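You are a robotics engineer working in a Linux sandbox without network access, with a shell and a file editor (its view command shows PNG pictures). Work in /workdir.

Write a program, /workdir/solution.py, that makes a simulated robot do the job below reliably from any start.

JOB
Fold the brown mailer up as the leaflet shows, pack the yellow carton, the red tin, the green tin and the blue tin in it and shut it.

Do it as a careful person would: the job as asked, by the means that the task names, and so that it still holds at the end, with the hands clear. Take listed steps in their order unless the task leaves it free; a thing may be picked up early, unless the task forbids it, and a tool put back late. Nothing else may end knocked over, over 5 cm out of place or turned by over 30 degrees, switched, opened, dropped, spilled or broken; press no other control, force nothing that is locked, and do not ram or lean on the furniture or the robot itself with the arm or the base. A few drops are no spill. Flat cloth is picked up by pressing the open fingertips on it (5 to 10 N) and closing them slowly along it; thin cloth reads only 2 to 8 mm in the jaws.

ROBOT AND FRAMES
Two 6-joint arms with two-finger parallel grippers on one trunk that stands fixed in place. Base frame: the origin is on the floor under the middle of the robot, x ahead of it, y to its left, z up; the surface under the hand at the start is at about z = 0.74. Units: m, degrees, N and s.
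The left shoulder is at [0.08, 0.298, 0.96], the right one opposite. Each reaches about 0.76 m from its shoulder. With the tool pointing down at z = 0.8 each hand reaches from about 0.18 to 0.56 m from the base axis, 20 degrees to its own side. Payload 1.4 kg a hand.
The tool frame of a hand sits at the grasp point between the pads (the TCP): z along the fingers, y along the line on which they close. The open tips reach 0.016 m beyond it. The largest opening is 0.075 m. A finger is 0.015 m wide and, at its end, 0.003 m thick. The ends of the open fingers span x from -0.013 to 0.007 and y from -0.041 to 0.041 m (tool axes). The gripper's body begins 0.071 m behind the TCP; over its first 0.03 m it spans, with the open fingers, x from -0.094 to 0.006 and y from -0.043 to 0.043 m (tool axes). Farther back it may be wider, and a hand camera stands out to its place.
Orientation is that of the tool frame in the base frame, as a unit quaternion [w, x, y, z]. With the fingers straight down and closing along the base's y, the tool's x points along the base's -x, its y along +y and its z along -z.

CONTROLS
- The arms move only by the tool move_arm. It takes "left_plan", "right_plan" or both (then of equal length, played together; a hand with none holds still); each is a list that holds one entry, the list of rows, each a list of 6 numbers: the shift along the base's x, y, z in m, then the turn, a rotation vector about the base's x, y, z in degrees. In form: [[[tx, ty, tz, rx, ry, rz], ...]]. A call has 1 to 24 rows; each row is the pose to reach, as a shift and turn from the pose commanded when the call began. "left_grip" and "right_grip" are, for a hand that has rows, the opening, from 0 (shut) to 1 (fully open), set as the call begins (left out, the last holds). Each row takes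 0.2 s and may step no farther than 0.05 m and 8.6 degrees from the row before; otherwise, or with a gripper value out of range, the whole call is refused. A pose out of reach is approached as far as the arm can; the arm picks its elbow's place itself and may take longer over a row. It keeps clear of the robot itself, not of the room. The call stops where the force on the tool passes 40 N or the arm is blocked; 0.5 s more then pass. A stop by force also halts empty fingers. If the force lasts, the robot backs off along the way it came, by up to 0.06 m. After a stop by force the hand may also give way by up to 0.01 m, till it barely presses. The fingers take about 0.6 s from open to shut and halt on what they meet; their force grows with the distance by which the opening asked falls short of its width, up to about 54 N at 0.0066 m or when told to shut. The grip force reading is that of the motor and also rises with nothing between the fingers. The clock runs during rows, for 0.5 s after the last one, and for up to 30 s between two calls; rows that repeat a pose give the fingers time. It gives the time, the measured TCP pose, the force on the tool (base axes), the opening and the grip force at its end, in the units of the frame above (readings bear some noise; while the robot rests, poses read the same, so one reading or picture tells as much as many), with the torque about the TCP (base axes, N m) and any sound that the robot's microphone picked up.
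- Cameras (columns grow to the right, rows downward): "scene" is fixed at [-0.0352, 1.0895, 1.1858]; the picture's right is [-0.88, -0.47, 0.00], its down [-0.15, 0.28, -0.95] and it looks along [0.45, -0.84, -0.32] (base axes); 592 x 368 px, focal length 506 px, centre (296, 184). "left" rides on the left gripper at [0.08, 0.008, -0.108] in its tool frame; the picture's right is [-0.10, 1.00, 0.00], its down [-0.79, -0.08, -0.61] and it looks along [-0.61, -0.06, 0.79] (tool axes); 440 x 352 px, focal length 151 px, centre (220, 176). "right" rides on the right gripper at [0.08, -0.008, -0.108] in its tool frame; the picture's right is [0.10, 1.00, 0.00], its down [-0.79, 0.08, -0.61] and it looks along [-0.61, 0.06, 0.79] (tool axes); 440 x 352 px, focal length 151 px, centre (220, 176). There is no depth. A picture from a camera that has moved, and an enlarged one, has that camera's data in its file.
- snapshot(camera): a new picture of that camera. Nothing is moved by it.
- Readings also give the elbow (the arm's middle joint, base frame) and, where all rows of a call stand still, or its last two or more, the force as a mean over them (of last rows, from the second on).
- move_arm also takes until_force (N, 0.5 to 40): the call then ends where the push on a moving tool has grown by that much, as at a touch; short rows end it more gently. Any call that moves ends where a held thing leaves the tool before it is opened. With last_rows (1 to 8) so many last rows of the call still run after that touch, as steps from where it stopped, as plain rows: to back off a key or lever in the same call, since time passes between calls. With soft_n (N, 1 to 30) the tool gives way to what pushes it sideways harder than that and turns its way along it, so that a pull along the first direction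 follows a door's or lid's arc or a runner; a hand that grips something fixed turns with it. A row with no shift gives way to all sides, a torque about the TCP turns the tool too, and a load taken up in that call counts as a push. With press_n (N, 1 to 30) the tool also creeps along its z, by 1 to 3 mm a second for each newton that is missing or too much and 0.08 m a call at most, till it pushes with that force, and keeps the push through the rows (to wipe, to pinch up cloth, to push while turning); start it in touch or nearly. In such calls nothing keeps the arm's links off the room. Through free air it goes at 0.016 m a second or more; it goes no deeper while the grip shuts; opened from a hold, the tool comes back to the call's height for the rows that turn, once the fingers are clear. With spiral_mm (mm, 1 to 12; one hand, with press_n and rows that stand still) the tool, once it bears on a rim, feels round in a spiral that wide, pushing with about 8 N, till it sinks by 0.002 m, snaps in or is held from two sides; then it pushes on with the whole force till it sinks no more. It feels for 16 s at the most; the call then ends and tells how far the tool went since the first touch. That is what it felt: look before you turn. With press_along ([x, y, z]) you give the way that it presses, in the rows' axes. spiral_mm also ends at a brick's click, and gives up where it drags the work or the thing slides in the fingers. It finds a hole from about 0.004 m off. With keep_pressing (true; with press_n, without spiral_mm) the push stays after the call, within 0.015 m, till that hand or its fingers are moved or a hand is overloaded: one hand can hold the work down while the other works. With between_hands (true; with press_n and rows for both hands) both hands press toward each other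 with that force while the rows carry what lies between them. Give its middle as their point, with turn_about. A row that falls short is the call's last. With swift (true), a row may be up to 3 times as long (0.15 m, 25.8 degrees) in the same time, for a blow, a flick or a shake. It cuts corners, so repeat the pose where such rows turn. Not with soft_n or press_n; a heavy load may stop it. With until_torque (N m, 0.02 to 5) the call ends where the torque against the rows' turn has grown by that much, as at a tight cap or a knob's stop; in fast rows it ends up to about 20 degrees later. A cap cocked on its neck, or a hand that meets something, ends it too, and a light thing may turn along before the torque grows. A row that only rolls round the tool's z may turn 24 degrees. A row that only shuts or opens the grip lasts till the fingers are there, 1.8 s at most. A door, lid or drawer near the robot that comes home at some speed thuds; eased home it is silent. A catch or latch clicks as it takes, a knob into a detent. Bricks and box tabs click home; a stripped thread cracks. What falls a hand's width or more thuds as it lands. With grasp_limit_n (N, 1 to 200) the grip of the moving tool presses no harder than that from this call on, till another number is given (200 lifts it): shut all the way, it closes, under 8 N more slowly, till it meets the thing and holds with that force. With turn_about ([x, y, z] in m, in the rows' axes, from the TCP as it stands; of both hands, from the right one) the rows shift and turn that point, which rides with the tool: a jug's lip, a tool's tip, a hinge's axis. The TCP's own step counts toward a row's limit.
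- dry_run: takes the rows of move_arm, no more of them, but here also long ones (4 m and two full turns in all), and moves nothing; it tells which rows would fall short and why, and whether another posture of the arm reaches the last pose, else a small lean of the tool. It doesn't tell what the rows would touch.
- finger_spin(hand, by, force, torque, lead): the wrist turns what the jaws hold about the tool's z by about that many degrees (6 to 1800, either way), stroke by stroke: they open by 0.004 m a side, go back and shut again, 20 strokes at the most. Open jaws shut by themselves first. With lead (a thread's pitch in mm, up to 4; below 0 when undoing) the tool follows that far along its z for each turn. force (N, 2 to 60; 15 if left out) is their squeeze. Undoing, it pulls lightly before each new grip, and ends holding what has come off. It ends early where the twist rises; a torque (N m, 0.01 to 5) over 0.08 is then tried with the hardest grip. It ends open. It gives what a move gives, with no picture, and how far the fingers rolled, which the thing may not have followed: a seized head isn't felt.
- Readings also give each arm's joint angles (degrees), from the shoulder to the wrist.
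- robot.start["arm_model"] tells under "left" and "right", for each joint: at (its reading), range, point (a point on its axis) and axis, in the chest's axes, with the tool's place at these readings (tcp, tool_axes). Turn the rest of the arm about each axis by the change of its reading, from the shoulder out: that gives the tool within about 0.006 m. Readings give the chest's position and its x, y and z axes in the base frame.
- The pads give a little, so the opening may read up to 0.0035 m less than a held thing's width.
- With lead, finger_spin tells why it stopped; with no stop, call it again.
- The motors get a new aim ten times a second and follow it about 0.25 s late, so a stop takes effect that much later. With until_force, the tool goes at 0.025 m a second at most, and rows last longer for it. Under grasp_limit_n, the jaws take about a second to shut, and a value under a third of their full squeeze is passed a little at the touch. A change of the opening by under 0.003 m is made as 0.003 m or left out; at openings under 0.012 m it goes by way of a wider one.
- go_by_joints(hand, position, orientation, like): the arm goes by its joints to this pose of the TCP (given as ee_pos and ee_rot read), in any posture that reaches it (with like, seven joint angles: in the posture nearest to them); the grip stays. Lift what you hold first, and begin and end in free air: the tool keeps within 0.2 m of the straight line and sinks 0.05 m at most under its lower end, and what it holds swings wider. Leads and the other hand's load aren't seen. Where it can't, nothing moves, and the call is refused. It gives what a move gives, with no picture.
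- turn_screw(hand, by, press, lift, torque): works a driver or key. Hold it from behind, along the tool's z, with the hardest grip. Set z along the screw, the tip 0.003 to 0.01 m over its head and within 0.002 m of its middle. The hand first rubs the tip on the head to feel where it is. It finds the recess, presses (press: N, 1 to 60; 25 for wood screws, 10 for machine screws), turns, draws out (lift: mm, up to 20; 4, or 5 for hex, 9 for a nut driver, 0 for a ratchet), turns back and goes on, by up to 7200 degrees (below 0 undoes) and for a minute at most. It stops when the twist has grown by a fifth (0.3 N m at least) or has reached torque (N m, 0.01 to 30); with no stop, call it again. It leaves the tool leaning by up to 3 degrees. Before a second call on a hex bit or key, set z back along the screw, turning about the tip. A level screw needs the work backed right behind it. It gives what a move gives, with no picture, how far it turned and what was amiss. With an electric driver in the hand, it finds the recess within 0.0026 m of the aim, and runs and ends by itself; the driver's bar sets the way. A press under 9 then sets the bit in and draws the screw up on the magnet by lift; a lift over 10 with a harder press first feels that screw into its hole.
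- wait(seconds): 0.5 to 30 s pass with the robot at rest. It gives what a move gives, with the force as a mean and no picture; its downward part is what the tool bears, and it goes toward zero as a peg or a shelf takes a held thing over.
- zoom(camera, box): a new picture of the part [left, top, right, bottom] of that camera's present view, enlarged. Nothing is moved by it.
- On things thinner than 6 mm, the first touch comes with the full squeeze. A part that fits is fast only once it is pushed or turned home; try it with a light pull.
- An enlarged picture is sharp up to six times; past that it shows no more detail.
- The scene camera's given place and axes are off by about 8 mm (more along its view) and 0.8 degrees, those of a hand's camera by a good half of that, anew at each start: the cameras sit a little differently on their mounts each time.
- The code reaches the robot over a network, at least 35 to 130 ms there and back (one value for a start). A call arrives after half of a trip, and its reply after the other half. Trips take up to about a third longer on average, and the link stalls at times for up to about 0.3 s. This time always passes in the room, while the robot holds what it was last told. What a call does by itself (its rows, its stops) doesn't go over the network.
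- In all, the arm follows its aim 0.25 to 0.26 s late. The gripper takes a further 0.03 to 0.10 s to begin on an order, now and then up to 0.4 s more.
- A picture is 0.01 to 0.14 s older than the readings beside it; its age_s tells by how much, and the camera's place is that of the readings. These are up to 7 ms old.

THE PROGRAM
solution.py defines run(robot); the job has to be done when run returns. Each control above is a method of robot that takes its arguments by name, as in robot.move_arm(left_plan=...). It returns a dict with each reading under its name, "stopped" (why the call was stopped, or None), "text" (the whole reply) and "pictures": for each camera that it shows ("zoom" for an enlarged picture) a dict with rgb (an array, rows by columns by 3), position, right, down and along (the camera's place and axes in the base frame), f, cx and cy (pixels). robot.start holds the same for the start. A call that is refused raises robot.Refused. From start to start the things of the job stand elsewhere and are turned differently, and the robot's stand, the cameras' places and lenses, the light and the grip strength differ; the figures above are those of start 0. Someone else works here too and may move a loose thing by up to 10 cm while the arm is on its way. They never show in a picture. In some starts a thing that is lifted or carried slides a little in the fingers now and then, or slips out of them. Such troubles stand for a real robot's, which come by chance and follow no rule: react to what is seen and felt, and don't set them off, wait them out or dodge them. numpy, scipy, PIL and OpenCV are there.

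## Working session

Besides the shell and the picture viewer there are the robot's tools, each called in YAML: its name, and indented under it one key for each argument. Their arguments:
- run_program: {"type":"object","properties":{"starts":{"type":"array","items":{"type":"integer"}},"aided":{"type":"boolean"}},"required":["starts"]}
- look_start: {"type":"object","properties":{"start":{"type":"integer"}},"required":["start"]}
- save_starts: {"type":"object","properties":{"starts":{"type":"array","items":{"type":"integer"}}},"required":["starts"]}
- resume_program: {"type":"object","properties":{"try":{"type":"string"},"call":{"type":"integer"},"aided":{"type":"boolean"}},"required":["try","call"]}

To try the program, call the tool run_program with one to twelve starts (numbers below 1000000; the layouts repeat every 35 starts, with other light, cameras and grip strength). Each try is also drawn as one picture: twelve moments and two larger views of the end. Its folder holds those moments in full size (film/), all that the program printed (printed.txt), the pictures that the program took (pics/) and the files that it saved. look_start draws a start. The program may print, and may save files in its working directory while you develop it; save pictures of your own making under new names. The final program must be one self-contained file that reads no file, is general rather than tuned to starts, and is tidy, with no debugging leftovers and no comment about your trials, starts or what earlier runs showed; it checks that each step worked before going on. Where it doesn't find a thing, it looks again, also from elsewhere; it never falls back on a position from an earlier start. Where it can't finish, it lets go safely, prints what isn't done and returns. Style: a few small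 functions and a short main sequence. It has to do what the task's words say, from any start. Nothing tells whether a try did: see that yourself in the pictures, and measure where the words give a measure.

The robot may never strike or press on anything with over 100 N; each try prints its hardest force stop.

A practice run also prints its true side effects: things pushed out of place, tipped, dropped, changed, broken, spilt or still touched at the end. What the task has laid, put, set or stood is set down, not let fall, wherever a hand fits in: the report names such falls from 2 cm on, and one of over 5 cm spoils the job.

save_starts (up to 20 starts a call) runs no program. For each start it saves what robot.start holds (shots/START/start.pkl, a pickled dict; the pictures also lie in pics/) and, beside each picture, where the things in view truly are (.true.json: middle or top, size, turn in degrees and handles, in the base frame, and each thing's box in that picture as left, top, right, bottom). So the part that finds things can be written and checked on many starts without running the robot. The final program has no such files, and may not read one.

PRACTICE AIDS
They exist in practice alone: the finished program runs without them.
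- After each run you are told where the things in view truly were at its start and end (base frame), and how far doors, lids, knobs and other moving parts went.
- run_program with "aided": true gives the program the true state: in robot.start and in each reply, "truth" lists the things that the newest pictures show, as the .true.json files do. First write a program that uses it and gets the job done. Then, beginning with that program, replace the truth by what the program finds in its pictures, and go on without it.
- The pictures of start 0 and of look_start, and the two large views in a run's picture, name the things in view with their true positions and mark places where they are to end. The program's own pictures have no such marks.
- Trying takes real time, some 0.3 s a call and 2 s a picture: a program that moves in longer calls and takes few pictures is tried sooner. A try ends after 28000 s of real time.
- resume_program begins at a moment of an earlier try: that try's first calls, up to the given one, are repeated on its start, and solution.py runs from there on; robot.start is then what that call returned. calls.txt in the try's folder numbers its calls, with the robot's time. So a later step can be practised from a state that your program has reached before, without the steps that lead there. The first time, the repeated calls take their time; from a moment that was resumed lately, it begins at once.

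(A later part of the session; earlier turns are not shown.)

resume_program:
  try: "029_start14"
  call: 88
  aided: true

```text
start 14: the program ran to its end; ended at 345 s after 88 calls; force stops 0; side effects: none; picture: runs/030_start14/film.png
truly, at the start (base frame, m): brown mailer middle [0.372, 0.043, 0.741], turned -92.0 degrees; yellow carton middle [0.529, -0.175, 0.751], turned -54.0 degrees; brown mailer inside top [0.376, 0.043, 0.743], turned -92.0 degrees; red tin middle [0.313, 0.359, 0.75], turned 120.0 degrees; green tin middle [0.526, 0.245, 0.75], turned -123.0 degrees; blue tin middle [0.27, -0.25, 0.75], turned -76.0 degrees; brown mailer right front ear middle [0.272, -0.082, 0.741], turned to -0.0 degrees (shut 90.0, open 0.0); brown mailer right outer wall middle [0.367, -0.093, 0.741], turned to 0.0 degrees (shut 90.0, open 0.0); brown mailer front wall middle [0.276, 0.047, 0.741], turned to 0.0 degrees (shut 90.0, open 0.0); brown mailer right wall top middle [0.365, -0.129, 0.741], turned to 0.0 degrees (shut 90.0, open 0.0); brown mailer right inner wall middle [0.364, -0.164, 0.741], turned to 0.0 degrees (shut 90.0, open 0.0); brown mailer left front ear middle [0.282, 0.175, 0.741], turned to -0.0 degrees (shut 90.0, open 0.0); brown mailer left outer wall middle [0.378, 0.179, 0.741], turned to 0.0 degrees (shut 90.0, open 0.0); brown mailer left wall top middle [0.379, 0.215, 0.741], turned to 0.0 degrees (shut 90.0, open 0.0); brown mailer right back ear middle [0.462, -0.089, 0.741], turned to 0.0 degrees (shut 90.0, open 0.0); brown mailer left inner wall middle [0.381, 0.25, 0.741], turned to 0.0 degrees (shut 90.0, open 0.0)
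truly, at the end (base frame, m): brown mailer middle [0.413, -0.065, 0.742], turned -126.0 degrees; yellow carton middle [0.427, -0.598, 0.751], turned 0.0 degrees; brown mailer inside top [0.417, -0.067, 0.743], turned -126.0 degrees; red tin middle [0.313, 0.359, 0.75], turned 120.0 degrees; green tin middle [0.422, 0.448, 0.75], turned 90.0 degrees; blue tin middle [0.306, -0.603, 0.75], turned 32.0 degrees; brown mailer front wall middle [0.335, -0.008, 0.742], turned to 0.0 degrees (shut 90.0, open 0.0); brown mailer right front ear middle [0.261, -0.114, 0.742], turned to 0.0 degrees (shut 90.0, open 0.0); brown mailer left front ear middle [0.411, 0.095, 0.742], turned to 0.0 degrees (shut 90.0, open 0.0); brown mailer right outer wall middle [0.334, -0.175, 0.742], turned to 0.0 degrees (shut 90.0, open 0.0); brown mailer left outer wall middle [0.493, 0.046, 0.742], turned to 0.1 degrees (shut 90.0, open 0.0); brown mailer right wall top middle [0.313, -0.204, 0.742], turned to 0.8 degrees (shut 90.0, open 0.0); brown mailer back wall middle [0.492, -0.121, 0.742], turned to -0.0 degrees (shut 90.0, open 0.0); brown mailer left wall top middle [0.514, 0.075, 0.742], turned to 0.5 degrees (shut 90.0, open 0.0); brown mailer right inner wall middle [0.293, -0.233, 0.742], turned to 0.1 degrees (shut 90.0, open 0.0); brown mailer right back ear middle [0.416, -0.225, 0.742], turned to 0.2 degrees (shut 90.0, open 0.0)
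truly, parts that move: brown mailer right front ear turns from 90 (shut) to 0 (open) degrees: -0 at the start, -0 to -0 on the way, 0 at the end; brown mailer right outer wall turns from 90 (shut) to 0 (open) degrees: 0 at the start, -0.1 to 0 on the way, 0 at the end; brown mailer front wall turns from 90 (shut) to 0 (open) degrees: 0 at the start, 0 to 0.1 on the way, 0 at the end; brown mailer right wall top turns from 90 (shut) to 0 (open) degrees: 0 at the start, 0 to 0.9 on the way, 0.8 at the end; brown mailer right inner wall turns from 90 (shut) to 0 (open) degrees: 0 at the start, 0 to 0.1 on the way, 0.1 at the end; brown mailer left front ear turns from 90 (shut) to 0 (open) degrees: -0 at the start, -0 to -0 on the way, 0 at the end; brown mailer left outer wall turns from 90 (shut) to 0 (open) degrees: 0 at the start, 0 to 0.1 on the way, 0.1 at the end; brown mailer left wall top turns from 90 (shut) to 0 (open) degrees: 0 at the start, 0 to 0.7 on the way, 0.5 at the end
move blue tin right 8.0 [ 301.7 -598.3 -135. ] [-0.2  0.4 -0.9]
  seen 2.1583386158242885 [ 225.7 -195.8    5.2] [ 231. -198.  -75.]
  gap 0.047 [0.1 1.6 0.2]
left 31.50472953250108 [-7.3  7.5 12.1]
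right 15.459861949034234 [ 4.5  3.3 10.7]
left 3.977762070150052 [-8.2  5.3  6.7]
right 7.96485394922344 [ 4.7  2.5 12.3]
left 1.2671945167634904 [-10.1   7.2   5.6]
right 6.615878692246808 [3.6 4.3 8.4]
stopped: left hand out of reach, approached as far as the arm can: row 4 (row 4: the arm can't take that pose from this posture; short by 0.006 m and 1.0 degrees)
left 8.413859006455796 [1.1 0.4 8.7]
right 7.508606809846073 [4.7 3.2 6.4]
left 7.0267989717337125 [ 0.5  3.9 12. ]
right 4.474852026212157 [ 2.6  4.  19.7]
[118] look: seen [383.1 -46.1 -31.4]  agree 336 | true [388. -44. -31. 742.   0.] 
left 9.14321775017452 [-7.9  7.2  9.3]
right 10.625126518989907 [-7.1  2.2 24.8]
left 12.827840348042965 [-9.7  8.5 10.8]
right 9.580405032899291 [-8.2  1.7 26.5]
left 1.7877974477382517 [-6.6  4.9  9.7]
right 9.699878126316648 [-3.5  2.3 25.2]
left 2.6034346403843824 [-11.    6.2   7.5]
right 9.637787128854162 [-5.3  0.8 28.7]
left 2.5581267522074698 [ 6.2 -1.   8.3]
right 9.469656217509218 [-4.1  0.9 28.1]
[140] look: seen [393.5 -54.3 -34.7]  agree 301 | true [399. -52. -34. 742.   0.] 
== dragged: call 140
pry right wing right -0.5326718258549832 43.50000000000001 [ 0.4 -0.3 -0.8]
[-6.3  2.  20.5] 0.0563
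[-3.3 -2.6  5.8] 0.0508 0.1
[158] look: seen [401.  -56.6 -36.3]  agree 630 | true [406. -56. -36. 742.   0.] 
== wing: call 158
pry front right 7.843526985557045 51.50000000000001 [ 0.1  0.1 -1. ]
[-1.4  0.6 24.3] 0.049
[-5.8 -1.3  4.3] 0.0488 0.0
[176] look: seen [408.7 -65.3 -36. ]  agree 576 | true [413. -65. -36. 742.   0.] 
== front: call 176
Traceback (most recent call last):
  File "solution.py", line 1242, in run
    experiment(spy)
    ~~~~~~~~~~^^^^^
  File "solution.py", line 1301, in experiment
    s,h=with_hold(cell,back_wall_ways(cell,arm),spots((-0.03,-0.045,-0.015),(-0.04,-0.01,0.02)),'back')
        ~~~~~~~~~^^^^^^^^^^^^^^^^^^^^^^^^^^^^^^^^^^^^^^^^^^^^^^^^^^^^^^^^^^^^^^^^^^^^^^^^^^^^^^^^^^^^^^
  File "solution.py", line 972, in with_hold
    raise Failed(f'no way to {what}')
<run_path>.Failed: no way to back
```

```bash
cd /workdir && ls && ls src dev && wc -l src/*.py dev/*.py && cat dev/mk.sh
```

```text
__pycache__
dev
pics
runs
shots
solution.py
src
start0
dev:
an.py
base.py
colors.py
colors2.py
crops.py
e1.py
e2.py
e3.py
e4.py
e5.py
e6.py
e7.py
flat.py
harness.py
layouts.pkl
layouts.py
lib.py
mk.sh
rig0.py
sheet.py
t.py
t2.py

src:
10_geometry.py
20_mailer.py
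30_vision.py
40_arm.py
50_cell.py
60_calibrate.py
70_strokes.py
75_goods.py
80_folding.py
  172 src/10_geometry.py
  113 src/20_mailer.py
  215 src/30_vision.py
  112 src/40_arm.py
  152 src/50_cell.py
  113 src/60_calibrate.py
  152 src/70_strokes.py
   60 src/75_goods.py
   93 src/80_folding.py
   19 dev/an.py
  117 dev/base.py
   23 dev/colors.py
    9 dev/colors2.py
   17 dev/crops.py
   20 dev/e1.py
   42 dev/e2.py
   33 dev/e3.py
   42 dev/e4.py
   19 dev/e5.py
   15 dev/e6.py
   18 dev/e7.py
   35 dev/flat.py
  106 dev/harness.py
   18 dev/layouts.py
   14 dev/lib.py
   65 dev/rig0.py
   18 dev/sheet.py
    8 dev/t.py
   21 dev/t2.py
 1841 total
#!/bin/bash
cd /workdir; cat src/[1-8]*.py dev/harness.py dev/${1:-e1}.py > solution.py; python3 -m py_compile solution.py
```

```bash
cd /workdir && cat src/10_geometry.py src/20_mailer.py src/30_vision.py
```

```text
import itertools

import cv2
import numpy as np
from scipy.ndimage import map_coordinates
from scipy.optimize import least_squares
from scipy.spatial.transform import Rotation

SIDE = {'left': 1, 'right': -1}
OTHER = {'left': 'right', 'right': 'left'}
TABLE = 0.74
X, Y, Z = np.eye(3)


class Failed(Exception):
    """A step could not be done."""


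# ---------------------------------------------------------------- geometry

def unit(v):
    v = np.asarray(v, float)
    return v / np.maximum(np.linalg.norm(v, axis=-1, keepdims=True), 1e-12)


def dot(a, b):
    return (a * b).sum(-1)


def sind(deg):
    return np.sin(np.radians(deg))


def cosd(deg):
    return np.cos(np.radians(deg))


def angle(y, x):
    return np.degrees(np.arctan2(y, x))


def rot(axis, deg):
    return Rotation.from_rotvec(unit(axis) * np.radians(deg)).as_matrix()


def rotvec(R):
    return Rotation.from_matrix(R).as_rotvec(degrees=True)


def pose(p=(0, 0, 0), R=np.eye(3)):
    p, R = np.asarray(p, float), np.asarray(R, float)
    T = np.zeros(np.broadcast_shapes(p.shape[:-1], R.shape[:-2]) + (4, 4))
    T[..., :3, :3], T[..., :3, 3], T[..., 3, 3] = R, p, 1
    return T


def small(x):
    """A pose from a shift in mm and a rotation vector in degrees."""
    return pose(np.asarray(x[:3]) / 1000, cv2.Rodrigues(np.radians(np.asarray(x[3:6], float)))[0])


def inv(T):
    R = np.swapaxes(T[..., :3, :3], -1, -2)
    return pose(-(R @ T[..., :3, 3:])[..., 0], R)


def apply(T, points):
    return np.asarray(points, float) @ T[:3, :3].T + T[:3, 3]


def turn_about(point, axis, deg):
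    R = cv2.Rodrigues(unit(axis) * np.radians(deg))[0]
    return pose(point - R @ point, R)


def offset(A, B):
    """Shift (m) and turn (degrees) that lead from pose A to pose B."""
    return np.r_[B[:3, 3] - A[:3, 3], rotvec(B[:3, :3] @ A[:3, :3].T)]


def shifted(A, step):
    return pose(A[:3, 3] + step[:3], cv2.Rodrigues(np.radians(step[3:]))[0] @ A[:3, :3])


def distance(A, B):
    step = offset(A, B)
    return np.linalg.norm(step[:3]), np.linalg.norm(step[3:])


def moved(poses, shift):
    return pose(shift) @ poses


def blend(A, B, share):
    return shifted(A, offset(A, B) * share)


def in_steps(rows, shift, turn):
    """Rows of poses (one for each hand) that lead from the first of these rows through the others in short steps."""
    steps = []
    for last, row in zip(rows, rows[1:]):
        count = int(np.max([np.divide(distance(A, B), (shift, turn)) for A, B in zip(last, row)])) + 1
        steps += [[blend(A, B, (i + 1) / count) for A, B in zip(last, row)] for i in range(count)]
    return np.array(steps)


def on_table(x, y, yaw):
    return pose([x, y, TABLE], rot(Z, yaw))


def axes(z, x_hint):
    z = unit(z)
    x = unit(x_hint - z * dot(z, x_hint)[..., None])
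    return np.stack([x, np.cross(z, x), z], -1)


def leaning(lean, toward, spin=0):
    """Fingers down, with the hand leaning toward a compass angle; without spin, one finger lies over the other."""
    back = cosd(toward) * X + sind(toward) * Y
    return axes(-sind(lean) * back - cosd(lean) * Z, np.cross(Z, back)) @ rot(Z, spin)


DOWN = axes(-Z, -X)


# ---------------------------------------------------------------- arm kinematics

UPPER_ARM, FOREARM, FOREARM_BEND, WRIST_LINK = 0.264, 0.2522, 13.78, 0.074
WRIST = np.array([-0.0441, 0, -0.1665])
JOINT_RANGE = np.array([[-148, 173], [-88, 118], [2, 175], [-88, 88], [2, 178], [-118, 118]], float)


def arm_plane(side, swing):
    heading = -side * swing[..., None]
    return cosd(heading) * X + sind(heading) * Y, cosd(heading) * Y - sind(heading) * X


def forward(side, q):
    """Tool pose, and shoulder, elbow, wrist joint and wrist centre, for joint angles q."""
    out, across = arm_plane(side, q[..., 0])
    pitch = np.cumsum(q[..., 1:4], -1) - [0, FOREARM_BEND, 0]
    links = [sind(pitch[..., i, None]) * out + cosd(pitch[..., i, None]) * Z for i in range(3)]
    joints = [np.array([0.06, 0.3 * side, 0.96]) + 0.02 * out]
    for link, length in zip(links, (UPPER_ARM, FOREARM, WRIST_LINK)):
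        joints.append(joints[-1] + length * link)
    z = sind(q[..., 4, None]) * links[2] - side * cosd(q[..., 4, None]) * across
    level = np.cross(across, links[2])
    R = axes(z, cosd(q[..., 5, None]) * level - side * sind(q[..., 5, None]) * np.cross(z, level))
    return pose(joints[-1] - R @ WRIST, R), np.stack(joints, -2)


def inverse(side, T):
    """Joint angles for tool poses T; out of reach shows as an elbow angle below its range."""
    x, z = T[..., :3, 0], T[..., :3, 2]
    wrist = T[..., :3, 3] + T[..., :3, :3] @ WRIST - [0.06, 0.3 * side, 0.96]
    swing = -side * angle(wrist[..., 1], wrist[..., 0])
    out, across = arm_plane(side, np.asarray(swing))
    link = unit(z - across * dot(z, across)[..., None])
    level = np.cross(across, link)
    joint = wrist - WRIST_LINK * link - 0.02 * out
    bend = (dot(joint, joint) - UPPER_ARM ** 2 - FOREARM ** 2) / (2 * UPPER_ARM * FOREARM)
    elbow = np.degrees(np.arccos(np.clip(bend, -1, 1)))
    lift = angle(dot(joint, out), joint[..., 2]) - angle(FOREARM * sind(elbow), UPPER_ARM + FOREARM * cosd(elbow))
    elbow = elbow + FOREARM_BEND - 300 * np.maximum(bend - 0.97, 0)
    pitch = angle(dot(link, out), link[..., 2]) % 360
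    return np.stack([swing, lift, elbow, pitch - lift - elbow, angle(dot(z, link), -side * dot(z, across)),
                     angle(-side * dot(x, np.cross(z, level)), dot(x, level))], -1)


def joint_room(q):
    """Degrees left to the nearest joint limit."""
    return np.minimum(q - JOINT_RANGE[:, 0], JOINT_RANGE[:, 1] - q).min(-1)


# ---------------------------------------------------------------- the mailer as a tree of hinged panels

CARD = 0.0028


class Panel:
    """A convex piece of the flat blank (mm; x runs from front to lid, y to the left), hinged along its first edge."""

    def __init__(self, parent, outline, creases=(0,), mirror=(1, 1)):
        self.parent, self.creases = parent, creases
        self.outline = np.c_[np.array(outline) * mirror / 1000, np.full(len(outline), CARD / 2)]
        self.edges = np.roll(self.outline, -1, 0) - self.outline
        normals = unit(np.cross(self.edges, Z))
        self.normals = normals * np.sign(dot(normals, self.outline - self.outline.mean(0)))[:, None]
        self.hinge = self.outline[:2].mean(0)
        self.out = -self.normals[0]
        self.axis = np.cross(self.out, Z)

    def beyond(self, points):
        """How far points of the flat blank lie outside the outline (negative within)."""
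        return (points @ self.normals.T - dot(self.normals, self.outline)).max(-1)


def blank():
    wall = [(64, -100), (64, 100), (128.6, 100), (128.6, -100)]
    ear = [(127.3, 100), (66.8, 100), (67.5, 157), (70, 160.3), (111.5, 160.3), (125.5, 134)]
    tuck = [(253.3, -88), (253.3, 88), (296, 88), (308.5, 82.5), (313.8, 70), (313.8, -70), (308.5, -82.5), (296, -88)]
    wing = [(248.7, 91.6), (130.5, 91.6), (140, 114.6), (160, 133.6), (185, 148.4), (229, 148.4)]
    panels = {
        'base': Panel(None, [(-64, -103.2), (-64, 103.2), (64, 103.2), (64, -103.2)], (0, 1, 2, 3)),
        'front': Panel('base', wall, (0, 1, 3), (-1, 1)),
        'back': Panel('base', wall, (0, 1, 2, 3)),
        'lid': Panel('back', [(128.6, -91.6), (128.6, 91.6), (253.3, 91.6), (253.3, -91.6)], (0, 1, 2, 3)),
        'tuck': Panel('lid', tuck)}
    for name, s in SIDE.items():
        panels.update({
            name + ' front ear': Panel('front', ear, mirror=(-1, s)),
            name + ' back ear': Panel('back', ear, mirror=(1, s)),
            name + ' wing': Panel('lid', wing, mirror=(1, s)),
            name + ' outer': Panel('base', [(-65.3, 103.2), (65.3, 103.2), (65.3, 168.3), (-65.3, 168.3)], (0, 2), (1, s)),
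            name + ' top': Panel(name + ' outer', [(-62, 168.3), (62, 168.3), (62, 175.2), (-62, 175.2)], (0, 2), (1, s)),
            name + ' inner': Panel(name + ' top', [(-61.7, 175.2), (61.7, 175.2), (58.8, 238.5), (-58.8, 238.5)],
                                   mirror=(1, s))})
    return panels


PANELS = blank()
HINGES = list(PANELS)[1:]


def lineage(name):
    return [name] + lineage(PANELS[name].parent) if name != 'base' else []


class Mailer:
    """Where the mailer stands and how far each crease is folded (degrees)."""

    def __init__(self, place, angles=None):
        self.place = place
        self.angles = dict.fromkeys(HINGES, 0.0) | (angles or {})
        self.frames = {'base': place}
        for name in HINGES:
            panel = PANELS[name]
            self.frames[name] = self.frames[panel.parent] @ turn_about(panel.hinge, panel.axis, self.angles[name])

    def folded(self, angles):
        return Mailer(self.place, self.angles | angles)

    def point(self, name, along, out, above=0.0):
        """A point of a panel: along its hinge, out from it, and above its inner face."""
        panel = PANELS[name]
        return apply(self.frames[name], panel.hinge + along * np.abs(panel.axis) + out * panel.out + above * Z)

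    def way(self, name, vector):
        return self.frames[name][:3, :3] @ vector

    def clearance(self, points, names=PANELS):
        """Distance from the points to the nearest of these panels."""
        least = np.full(points.shape[:-1], np.inf)
        for name in names:
            local = apply(inv(self.frames[name]), points)
            least = np.minimum(least, np.hypot(np.maximum(PANELS[name].beyond(local), 0), local[..., 2] - CARD / 2))
        return least - CARD / 2

    def hits(self, eye, points):
        """For each panel, where rays from the eye meet it: 1 at the given points, infinite for a miss."""
        shares = []
        for name, panel in PANELS.items():
            back = inv(self.frames[name])
            start, ray = apply(back, eye), (points - eye) @ back[:3, :3].T
            share = (CARD / 2 - start[2]) / (ray[:, 2] + 1e-12)
            shares.append(np.where((share > 0) & (panel.beyond(start + share[:, None] * ray) < 0), share, np.inf))
        return np.array(shares).T


def edge_samples():
    """Points along all panel edges: panel number, place, outward normal, and whether the edge is a crease."""
    rows = []
    for number, panel in enumerate(PANELS.values()):
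        for i, (start, edge, normal) in enumerate(zip(panel.outline, panel.edges, panel.normals)):
            length = np.linalg.norm(edge)
            for step in np.arange(0.004, length - 0.003, 0.004):
                p = start + edge * step / length
                notch, tab = p[0] < -0.128 and abs(p[1]) < 0.013, abs(p[1]) > 0.238 and 0.019 < abs(p[0]) < 0.05
                if not notch and not tab:
                    rows.append((number, p, normal, i in panel.creases))
    return [np.array(column) for column in zip(*rows)]


EDGE_PANEL, EDGE_POINT, EDGE_NORMAL, EDGE_CREASE = edge_samples()
CARRIES = np.array([[hinge in lineage(name) for hinge in HINGES] for name in PANELS])


# ---------------------------------------------------------------- seeing the mailer

def stated_pose(picture):
    R = Rotation.from_matrix(np.array([picture['right'], picture['down'], picture['along']]).T).as_matrix()
    return pose(picture['position'], R)


class View:
    """A picture, the best guess of its camera's pose, and the doubt of that guess (mm, degrees)."""

    def __init__(self, picture, camera=None, doubt=(15, 4)):
        self.guess = self.camera = stated_pose(picture) if camera is None else camera
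        self.doubt = np.repeat(doubt, 3)
        self.f, self.centre = picture['f'], np.array([picture['cx'], picture['cy']]) - 0.5
        self.rgb = cv2.GaussianBlur(picture['rgb'].astype(np.float32), (0, 0), 0.7)
        red, _, blue = np.moveaxis(self.rgb, -1, 0)
        self.warmth = (red - blue) / (red + blue + 10)
        self.tone = red - 0.5 * blue

    def project(self, points):
        local = apply(inv(self.camera), points)
        return self.f * local[..., :2] / np.maximum(local[..., 2:], 1e-3) + self.centre

    def rays(self, pixels):
        flat = (np.asarray(pixels, float) - self.centre) / self.f
        return np.concatenate([flat, np.ones_like(flat[..., :1])], -1) @ self.camera[:3, :3].T

    def on_level(self, pixels, height):
        rays = self.rays(pixels)
        return self.camera[:3, 3] + rays * (height - self.camera[2, 3]) / np.minimum(rays[..., 2:], -1e-3)

    @staticmethod
    def sample(image, pixels, outside=np.nan):
        return map_coordinates(image, [pixels[..., 1], pixels[..., 0]], order=1, cval=outside)


def outline_in(view, mailer):
    """The mailer's edge points that stand against the background in this view, with their normals in the picture."""
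    frames, eye = np.array(list(mailer.frames.values()))[EDGE_PANEL], view.camera[:3, 3]
    points = (frames[:, :3, :3] @ EDGE_POINT[..., None])[..., 0] + frames[:, :3, 3]
    out, face = (frames[:, :3, :3] @ EDGE_NORMAL[..., None])[..., 0], frames[:, :3, 2]
    across = unit(np.cross(np.cross(out, face), points - eye))
    across *= np.sign(dot(across, out))[:, None]
    points = points + CARD / 2 * np.where(EDGE_CREASE[:, None], across, face * np.sign(dot(face, eye - points))[:, None])
    pixels = view.project(points)
    good = (apply(inv(view.camera), points)[:, 2] > 0.03) & np.isfinite(view.sample(view.tone, pixels))
    good[good] = np.isinf(mailer.hits(eye, (points + 0.002 * across)[good]).min(1))
    good[good] = np.isfinite(mailer.hits(eye, (points - 0.004 * across)[good]).min(1))
    along = unit(view.project(points + 0.001 * np.cross(out, face)) - pixels)
    normals = along[:, ::-1] * [1, -1]
    normals *= np.sign(dot(normals, view.project(points + 0.001 * across) - pixels))[:, None]
    return points[good], normals[good], EDGE_PANEL[good]


def edge_misses(view, points, normals, reach):
    """How far along its normal the edge of the card lies from each point (pixels; not a number where none shows)."""
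    steps = np.linspace(-reach, reach, 61)
    line = view.project(points)[:, None] + steps[:, None] * normals[:, None]

    def read(image, shift):
        return view.sample(image, line + shift * normals[:, None])

    card_ends = (read(view.warmth, -3) > 0.1) & (read(view.warmth, 4) < -0.06)
    drop = np.nan_to_num(np.where(card_ends, read(view.tone, -1) - read(view.tone, 1), 0))
    best = (drop * (1 - 0.3 * (steps / reach) ** 2)).argmax(1)
    return np.where((drop.max(1) > 10) & (best > 0) & (best < 60), steps[best], np.nan)


def edge_rows(view, mailer, reach):
    """Misses of the outline, and how they change with the mailer's place, its creases and the camera's pose."""
    points, normals, panels = outline_in(view, mailer)
    misses = edge_misses(view, points, normals, reach)
    points, normals, panels, misses = (a[np.isfinite(misses)] for a in (points, normals, panels, misses))
    local = apply(inv(view.camera), points)
    pull = np.c_[normals, -dot(normals, local[:, :2]) / local[:, 2]] * view.f / local[:, 2:] @ view.camera[:3, :3].T

    def turning(centre, axis):
        return np.radians(dot(pull, np.cross(axis, points - centre)))

    columns = [pull[:, 0] / 1000, pull[:, 1] / 1000, turning(mailer.place[:3, 3], Z)]
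    columns += [turning(mailer.point(name, 0, 0), mailer.way(name, PANELS[name].axis)) * CARRIES[panels, i]
                for i, name in enumerate(HINGES)]
    camera = np.c_[-pull / 1000, np.array([-turning(view.camera[:3, 3], axis) for axis in (X, Y, Z)]).T]
    return misses, np.array(columns).T, camera


def fit_mailer(views, guess, loose=None, slide=(5, 2), reaches=(16, 16, 10, 10, 6, 4, 3, 3)):
    """Fit the mailer and the cameras to the edges in the views.

    loose gives the doubt of crease angles (degrees), slide that of the place (mm, degrees).
    Returns the mailer, with the doubt that is left and the number of edge points that agree.
    """
    doubt = np.r_[slide[0], slide[0], slide[1], [(loose or {}).get(name, 0.01) for name in HINGES],
                  np.ravel([view.doubt for view in views])]
    own, x, mailer = 3 + len(HINGES), np.zeros(len(doubt)), guess
    for reach in reaches:
        firmness, push, agree = np.diag(doubt ** -2.0), -x / doubt ** 2, 0
        for i, view in enumerate(views):
            misses, shape, camera = edge_rows(view, mailer, reach)
            rows = np.zeros((len(misses), len(x)))
            rows[:, :own], rows[:, own + 6 * i:own + 6 * i + 6] = shape, camera
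            scatter, step = max(reach / 4, 0.6), np.zeros(len(x))
            for _ in range(4):
                weights = 0.3 / (scatter ** 2 + (misses - rows @ step) ** 2)
                step = np.linalg.solve(np.diag(doubt ** -2.0) + rows.T * weights @ rows, rows.T @ (weights * misses))
            firmness, push = firmness + rows.T * weights @ rows, push + rows.T @ (weights * misses)
            agree += (np.abs(misses) < 1).sum()
        x += np.linalg.solve(firmness, push)
        mailer = Mailer(shifted(guess.place, np.r_[x[:2] / 1000, 0, 0, 0, x[2]]),
                        {name: guess.angles[name] + change for name, change in zip(HINGES, x[3:])})
        for view, change in zip(views, x[own:].reshape(-1, 6)):
            view.camera = shifted(view.guess, np.r_[change[:3] / 1000, change[3:]])
    left = np.sqrt(np.diag(np.linalg.inv(firmness)))
    mailer.doubt, mailer.agree = dict(zip(['x', 'y', 'yaw'] + HINGES, left)), agree
    return mailer


CELL = 0.005
GRID = np.stack(np.meshgrid(np.arange(-0.3, 1.3, CELL), np.arange(-0.9, 1.0, CELL), TABLE, indexing='ij'), -1)[:, :, 0]


def around(reach):
    span = np.arange(-reach, reach + 1) * CELL
    return np.stack(np.meshgrid(span, span, 0, indexing='ij'), -1)[:, :, 0]


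def match_shape(evidence, shape, yaws):
    """The place on the table at which a shape best matches a map of it, and the share that matches."""
    half, found = len(shape) // 2, (-np.inf,)
    for yaw in yaws:
        turned = cv2.warpAffine(shape.astype(np.float32), cv2.getRotationMatrix2D((half, half), float(yaw), 1), shape.shape)
        _, score, _, (j, i) = cv2.minMaxLoc(cv2.matchTemplate(evidence.astype(np.float32), turned, cv2.TM_CCORR))
        found = max(found, (score, *GRID[i + half, j + half, :2], yaw))
    return on_table(*found[1:]), found[0] / np.abs(shape).sum()


def find_blank(views, yaws=np.arange(-180, 180, 4)):
    """Rough place of the flat blank: the best match of its shape with brown on blue in the views."""
    warmths = [view.sample(view.warmth, view.project(GRID), 0) for view in views]
    beyond = np.min([panel.beyond(around(68)) for panel in PANELS.values()], 0)
    place, share = match_shape(sum((warmth > 0.14) * 1.0 - (warmth < -0.1) for warmth in warmths),
                               np.where(beyond < 0.001, 1, np.where(beyond < 0.04, -1, 0)), yaws)
    return Mailer(place), share


# ---------------------------------------------------------------- seeing the leaflet and the goods

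LEAFLET_WIDTH, LEAFLET_HEIGHT, LEAFLET_LEAN = 0.425, 0.27, 0.13
GOODS = {'yellow carton': (0.075, 0.04, 0.022), 'red tin': (0.048, 0.048, 0.02),
         'green tin': (0.048, 0.048, 0.02), 'blue tin': (0.048, 0.048, 0.02)}
COMPASS = np.array([(cosd(a), sind(a)) for a in range(0, 360, 15)])


def find_leaflet(view):
    """The pose of the leaflet's lower right corner, from where its white foot meets the blue table."""
    pixels = view.project(GRID)
    warmth, light = view.sample(view.warmth, pixels, np.nan), view.sample(view.rgb[..., 0], pixels, 0)
    table = (warmth < -0.07) & (light > 20)
    paper = (np.abs(warmth - 0.03) < 0.1) & (light > 1.5 * np.median(light[table]))
    x, y, _ = np.moveaxis(around(60), -1, 0)
    strip = (np.abs(x) < 0.018) & (np.abs(y) < LEAFLET_WIDTH / 2 + 0.05)
    shape = strip * np.where((x > 0) & (np.abs(y) < LEAFLET_WIDTH / 2), 1.0, -1.0) * np.where(y < -0.16, 3, 1)
    place, _ = match_shape((paper * 1.0 - table) * (GRID[..., 0] < 0.8) * (GRID[..., 1] > 0), shape, np.arange(-50, 51, 2))
    return place @ pose(-LEAFLET_WIDTH / 2 * Y)


class Item:
    """One of the goods, with the pose of the middle of its foot."""

    def __init__(self, name, place):
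        self.name, self.place, self.size, self.round = name, place, np.array(GOODS[name]), 'tin' in name

    def coloured(self):
        """Corners of the coloured part: all of the carton, or the lid of a tin."""
        rim = COMPASS if self.round else [(1, 1), (1, -1), (-1, -1), (-1, 1)]
        return np.array([(x / 2, y / 2, z) for x, y in rim for z in (0.6 * self.round, 0.97)]) * self.size

    def distance(self, points):
        local = apply(inv(self.place), points)
        beyond = np.abs(local - self.size * Z / 2) - self.size / 2
        if self.round:
            beyond[..., 0] = beyond[..., 1] = (np.hypot(local[..., 0], local[..., 1]) - self.size[0] / 2) / 2 ** 0.5
        return np.linalg.norm(np.maximum(beyond, 0), axis=-1)


def colour_mask(view, name):
    red, green, blue = np.moveaxis(np.log(view.rgb + 8), -1, 0)
    red, blue = red - green, blue - green
    return {'yellow': (blue < -0.62) & (red < 0.35), 'red': (red > 0.48) & (blue > -0.35),
            'green': (red < -0.33) & (blue < -0.05), 'blue': (blue > 0.35) & (red < -0.1)}[name.split()[0]]


def find_item(view, name, height=TABLE):
    """The item that best fits a patch of its colour in the view, and how well (m); None where there is no such patch."""
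    mask = colour_mask(view, name)
    count, labels = cv2.connectedComponents(cv2.dilate(mask.astype(np.uint8), np.ones((9, 9))))
    sizes = np.bincount(labels[mask], minlength=count)
    corners, fits = Item(name, np.eye(4)).coloured(), []
    for label in [label for label in np.argsort(-sizes)[:2] if sizes[label] >= 12]:
        pixels = np.argwhere(mask & (labels == label))[:, ::-1]
        extent, start = (pixels @ COMPASS.T).max(0) + 0.4, view.on_level(pixels.mean(0), height + 0.015)
        scale = apply(inv(view.camera), start)[2] / view.f

        def place(x):
            return pose([start[0] + x[0] / 1000, start[1] + x[1] / 1000, height], rot(Z, x[2]))

        def misses(x):
            return np.r_[((view.project(apply(place(x), corners)) @ COMPASS.T).max(0) - extent) * scale * 1000, x[2] * 1e-4]

        for yaw in (0,) if 'tin' in name else (0, 45, 90, 135):
            fit = least_squares(misses, [0, 0, yaw], loss='soft_l1', f_scale=1.5, max_nfev=20)
            fits.append((np.abs(fit.fun).mean() / 1000 + scale / 2, Item(name, place(fit.x))))
    return min(fits, key=lambda fit: fit[0])[::-1] if fits else (None, np.inf)
```

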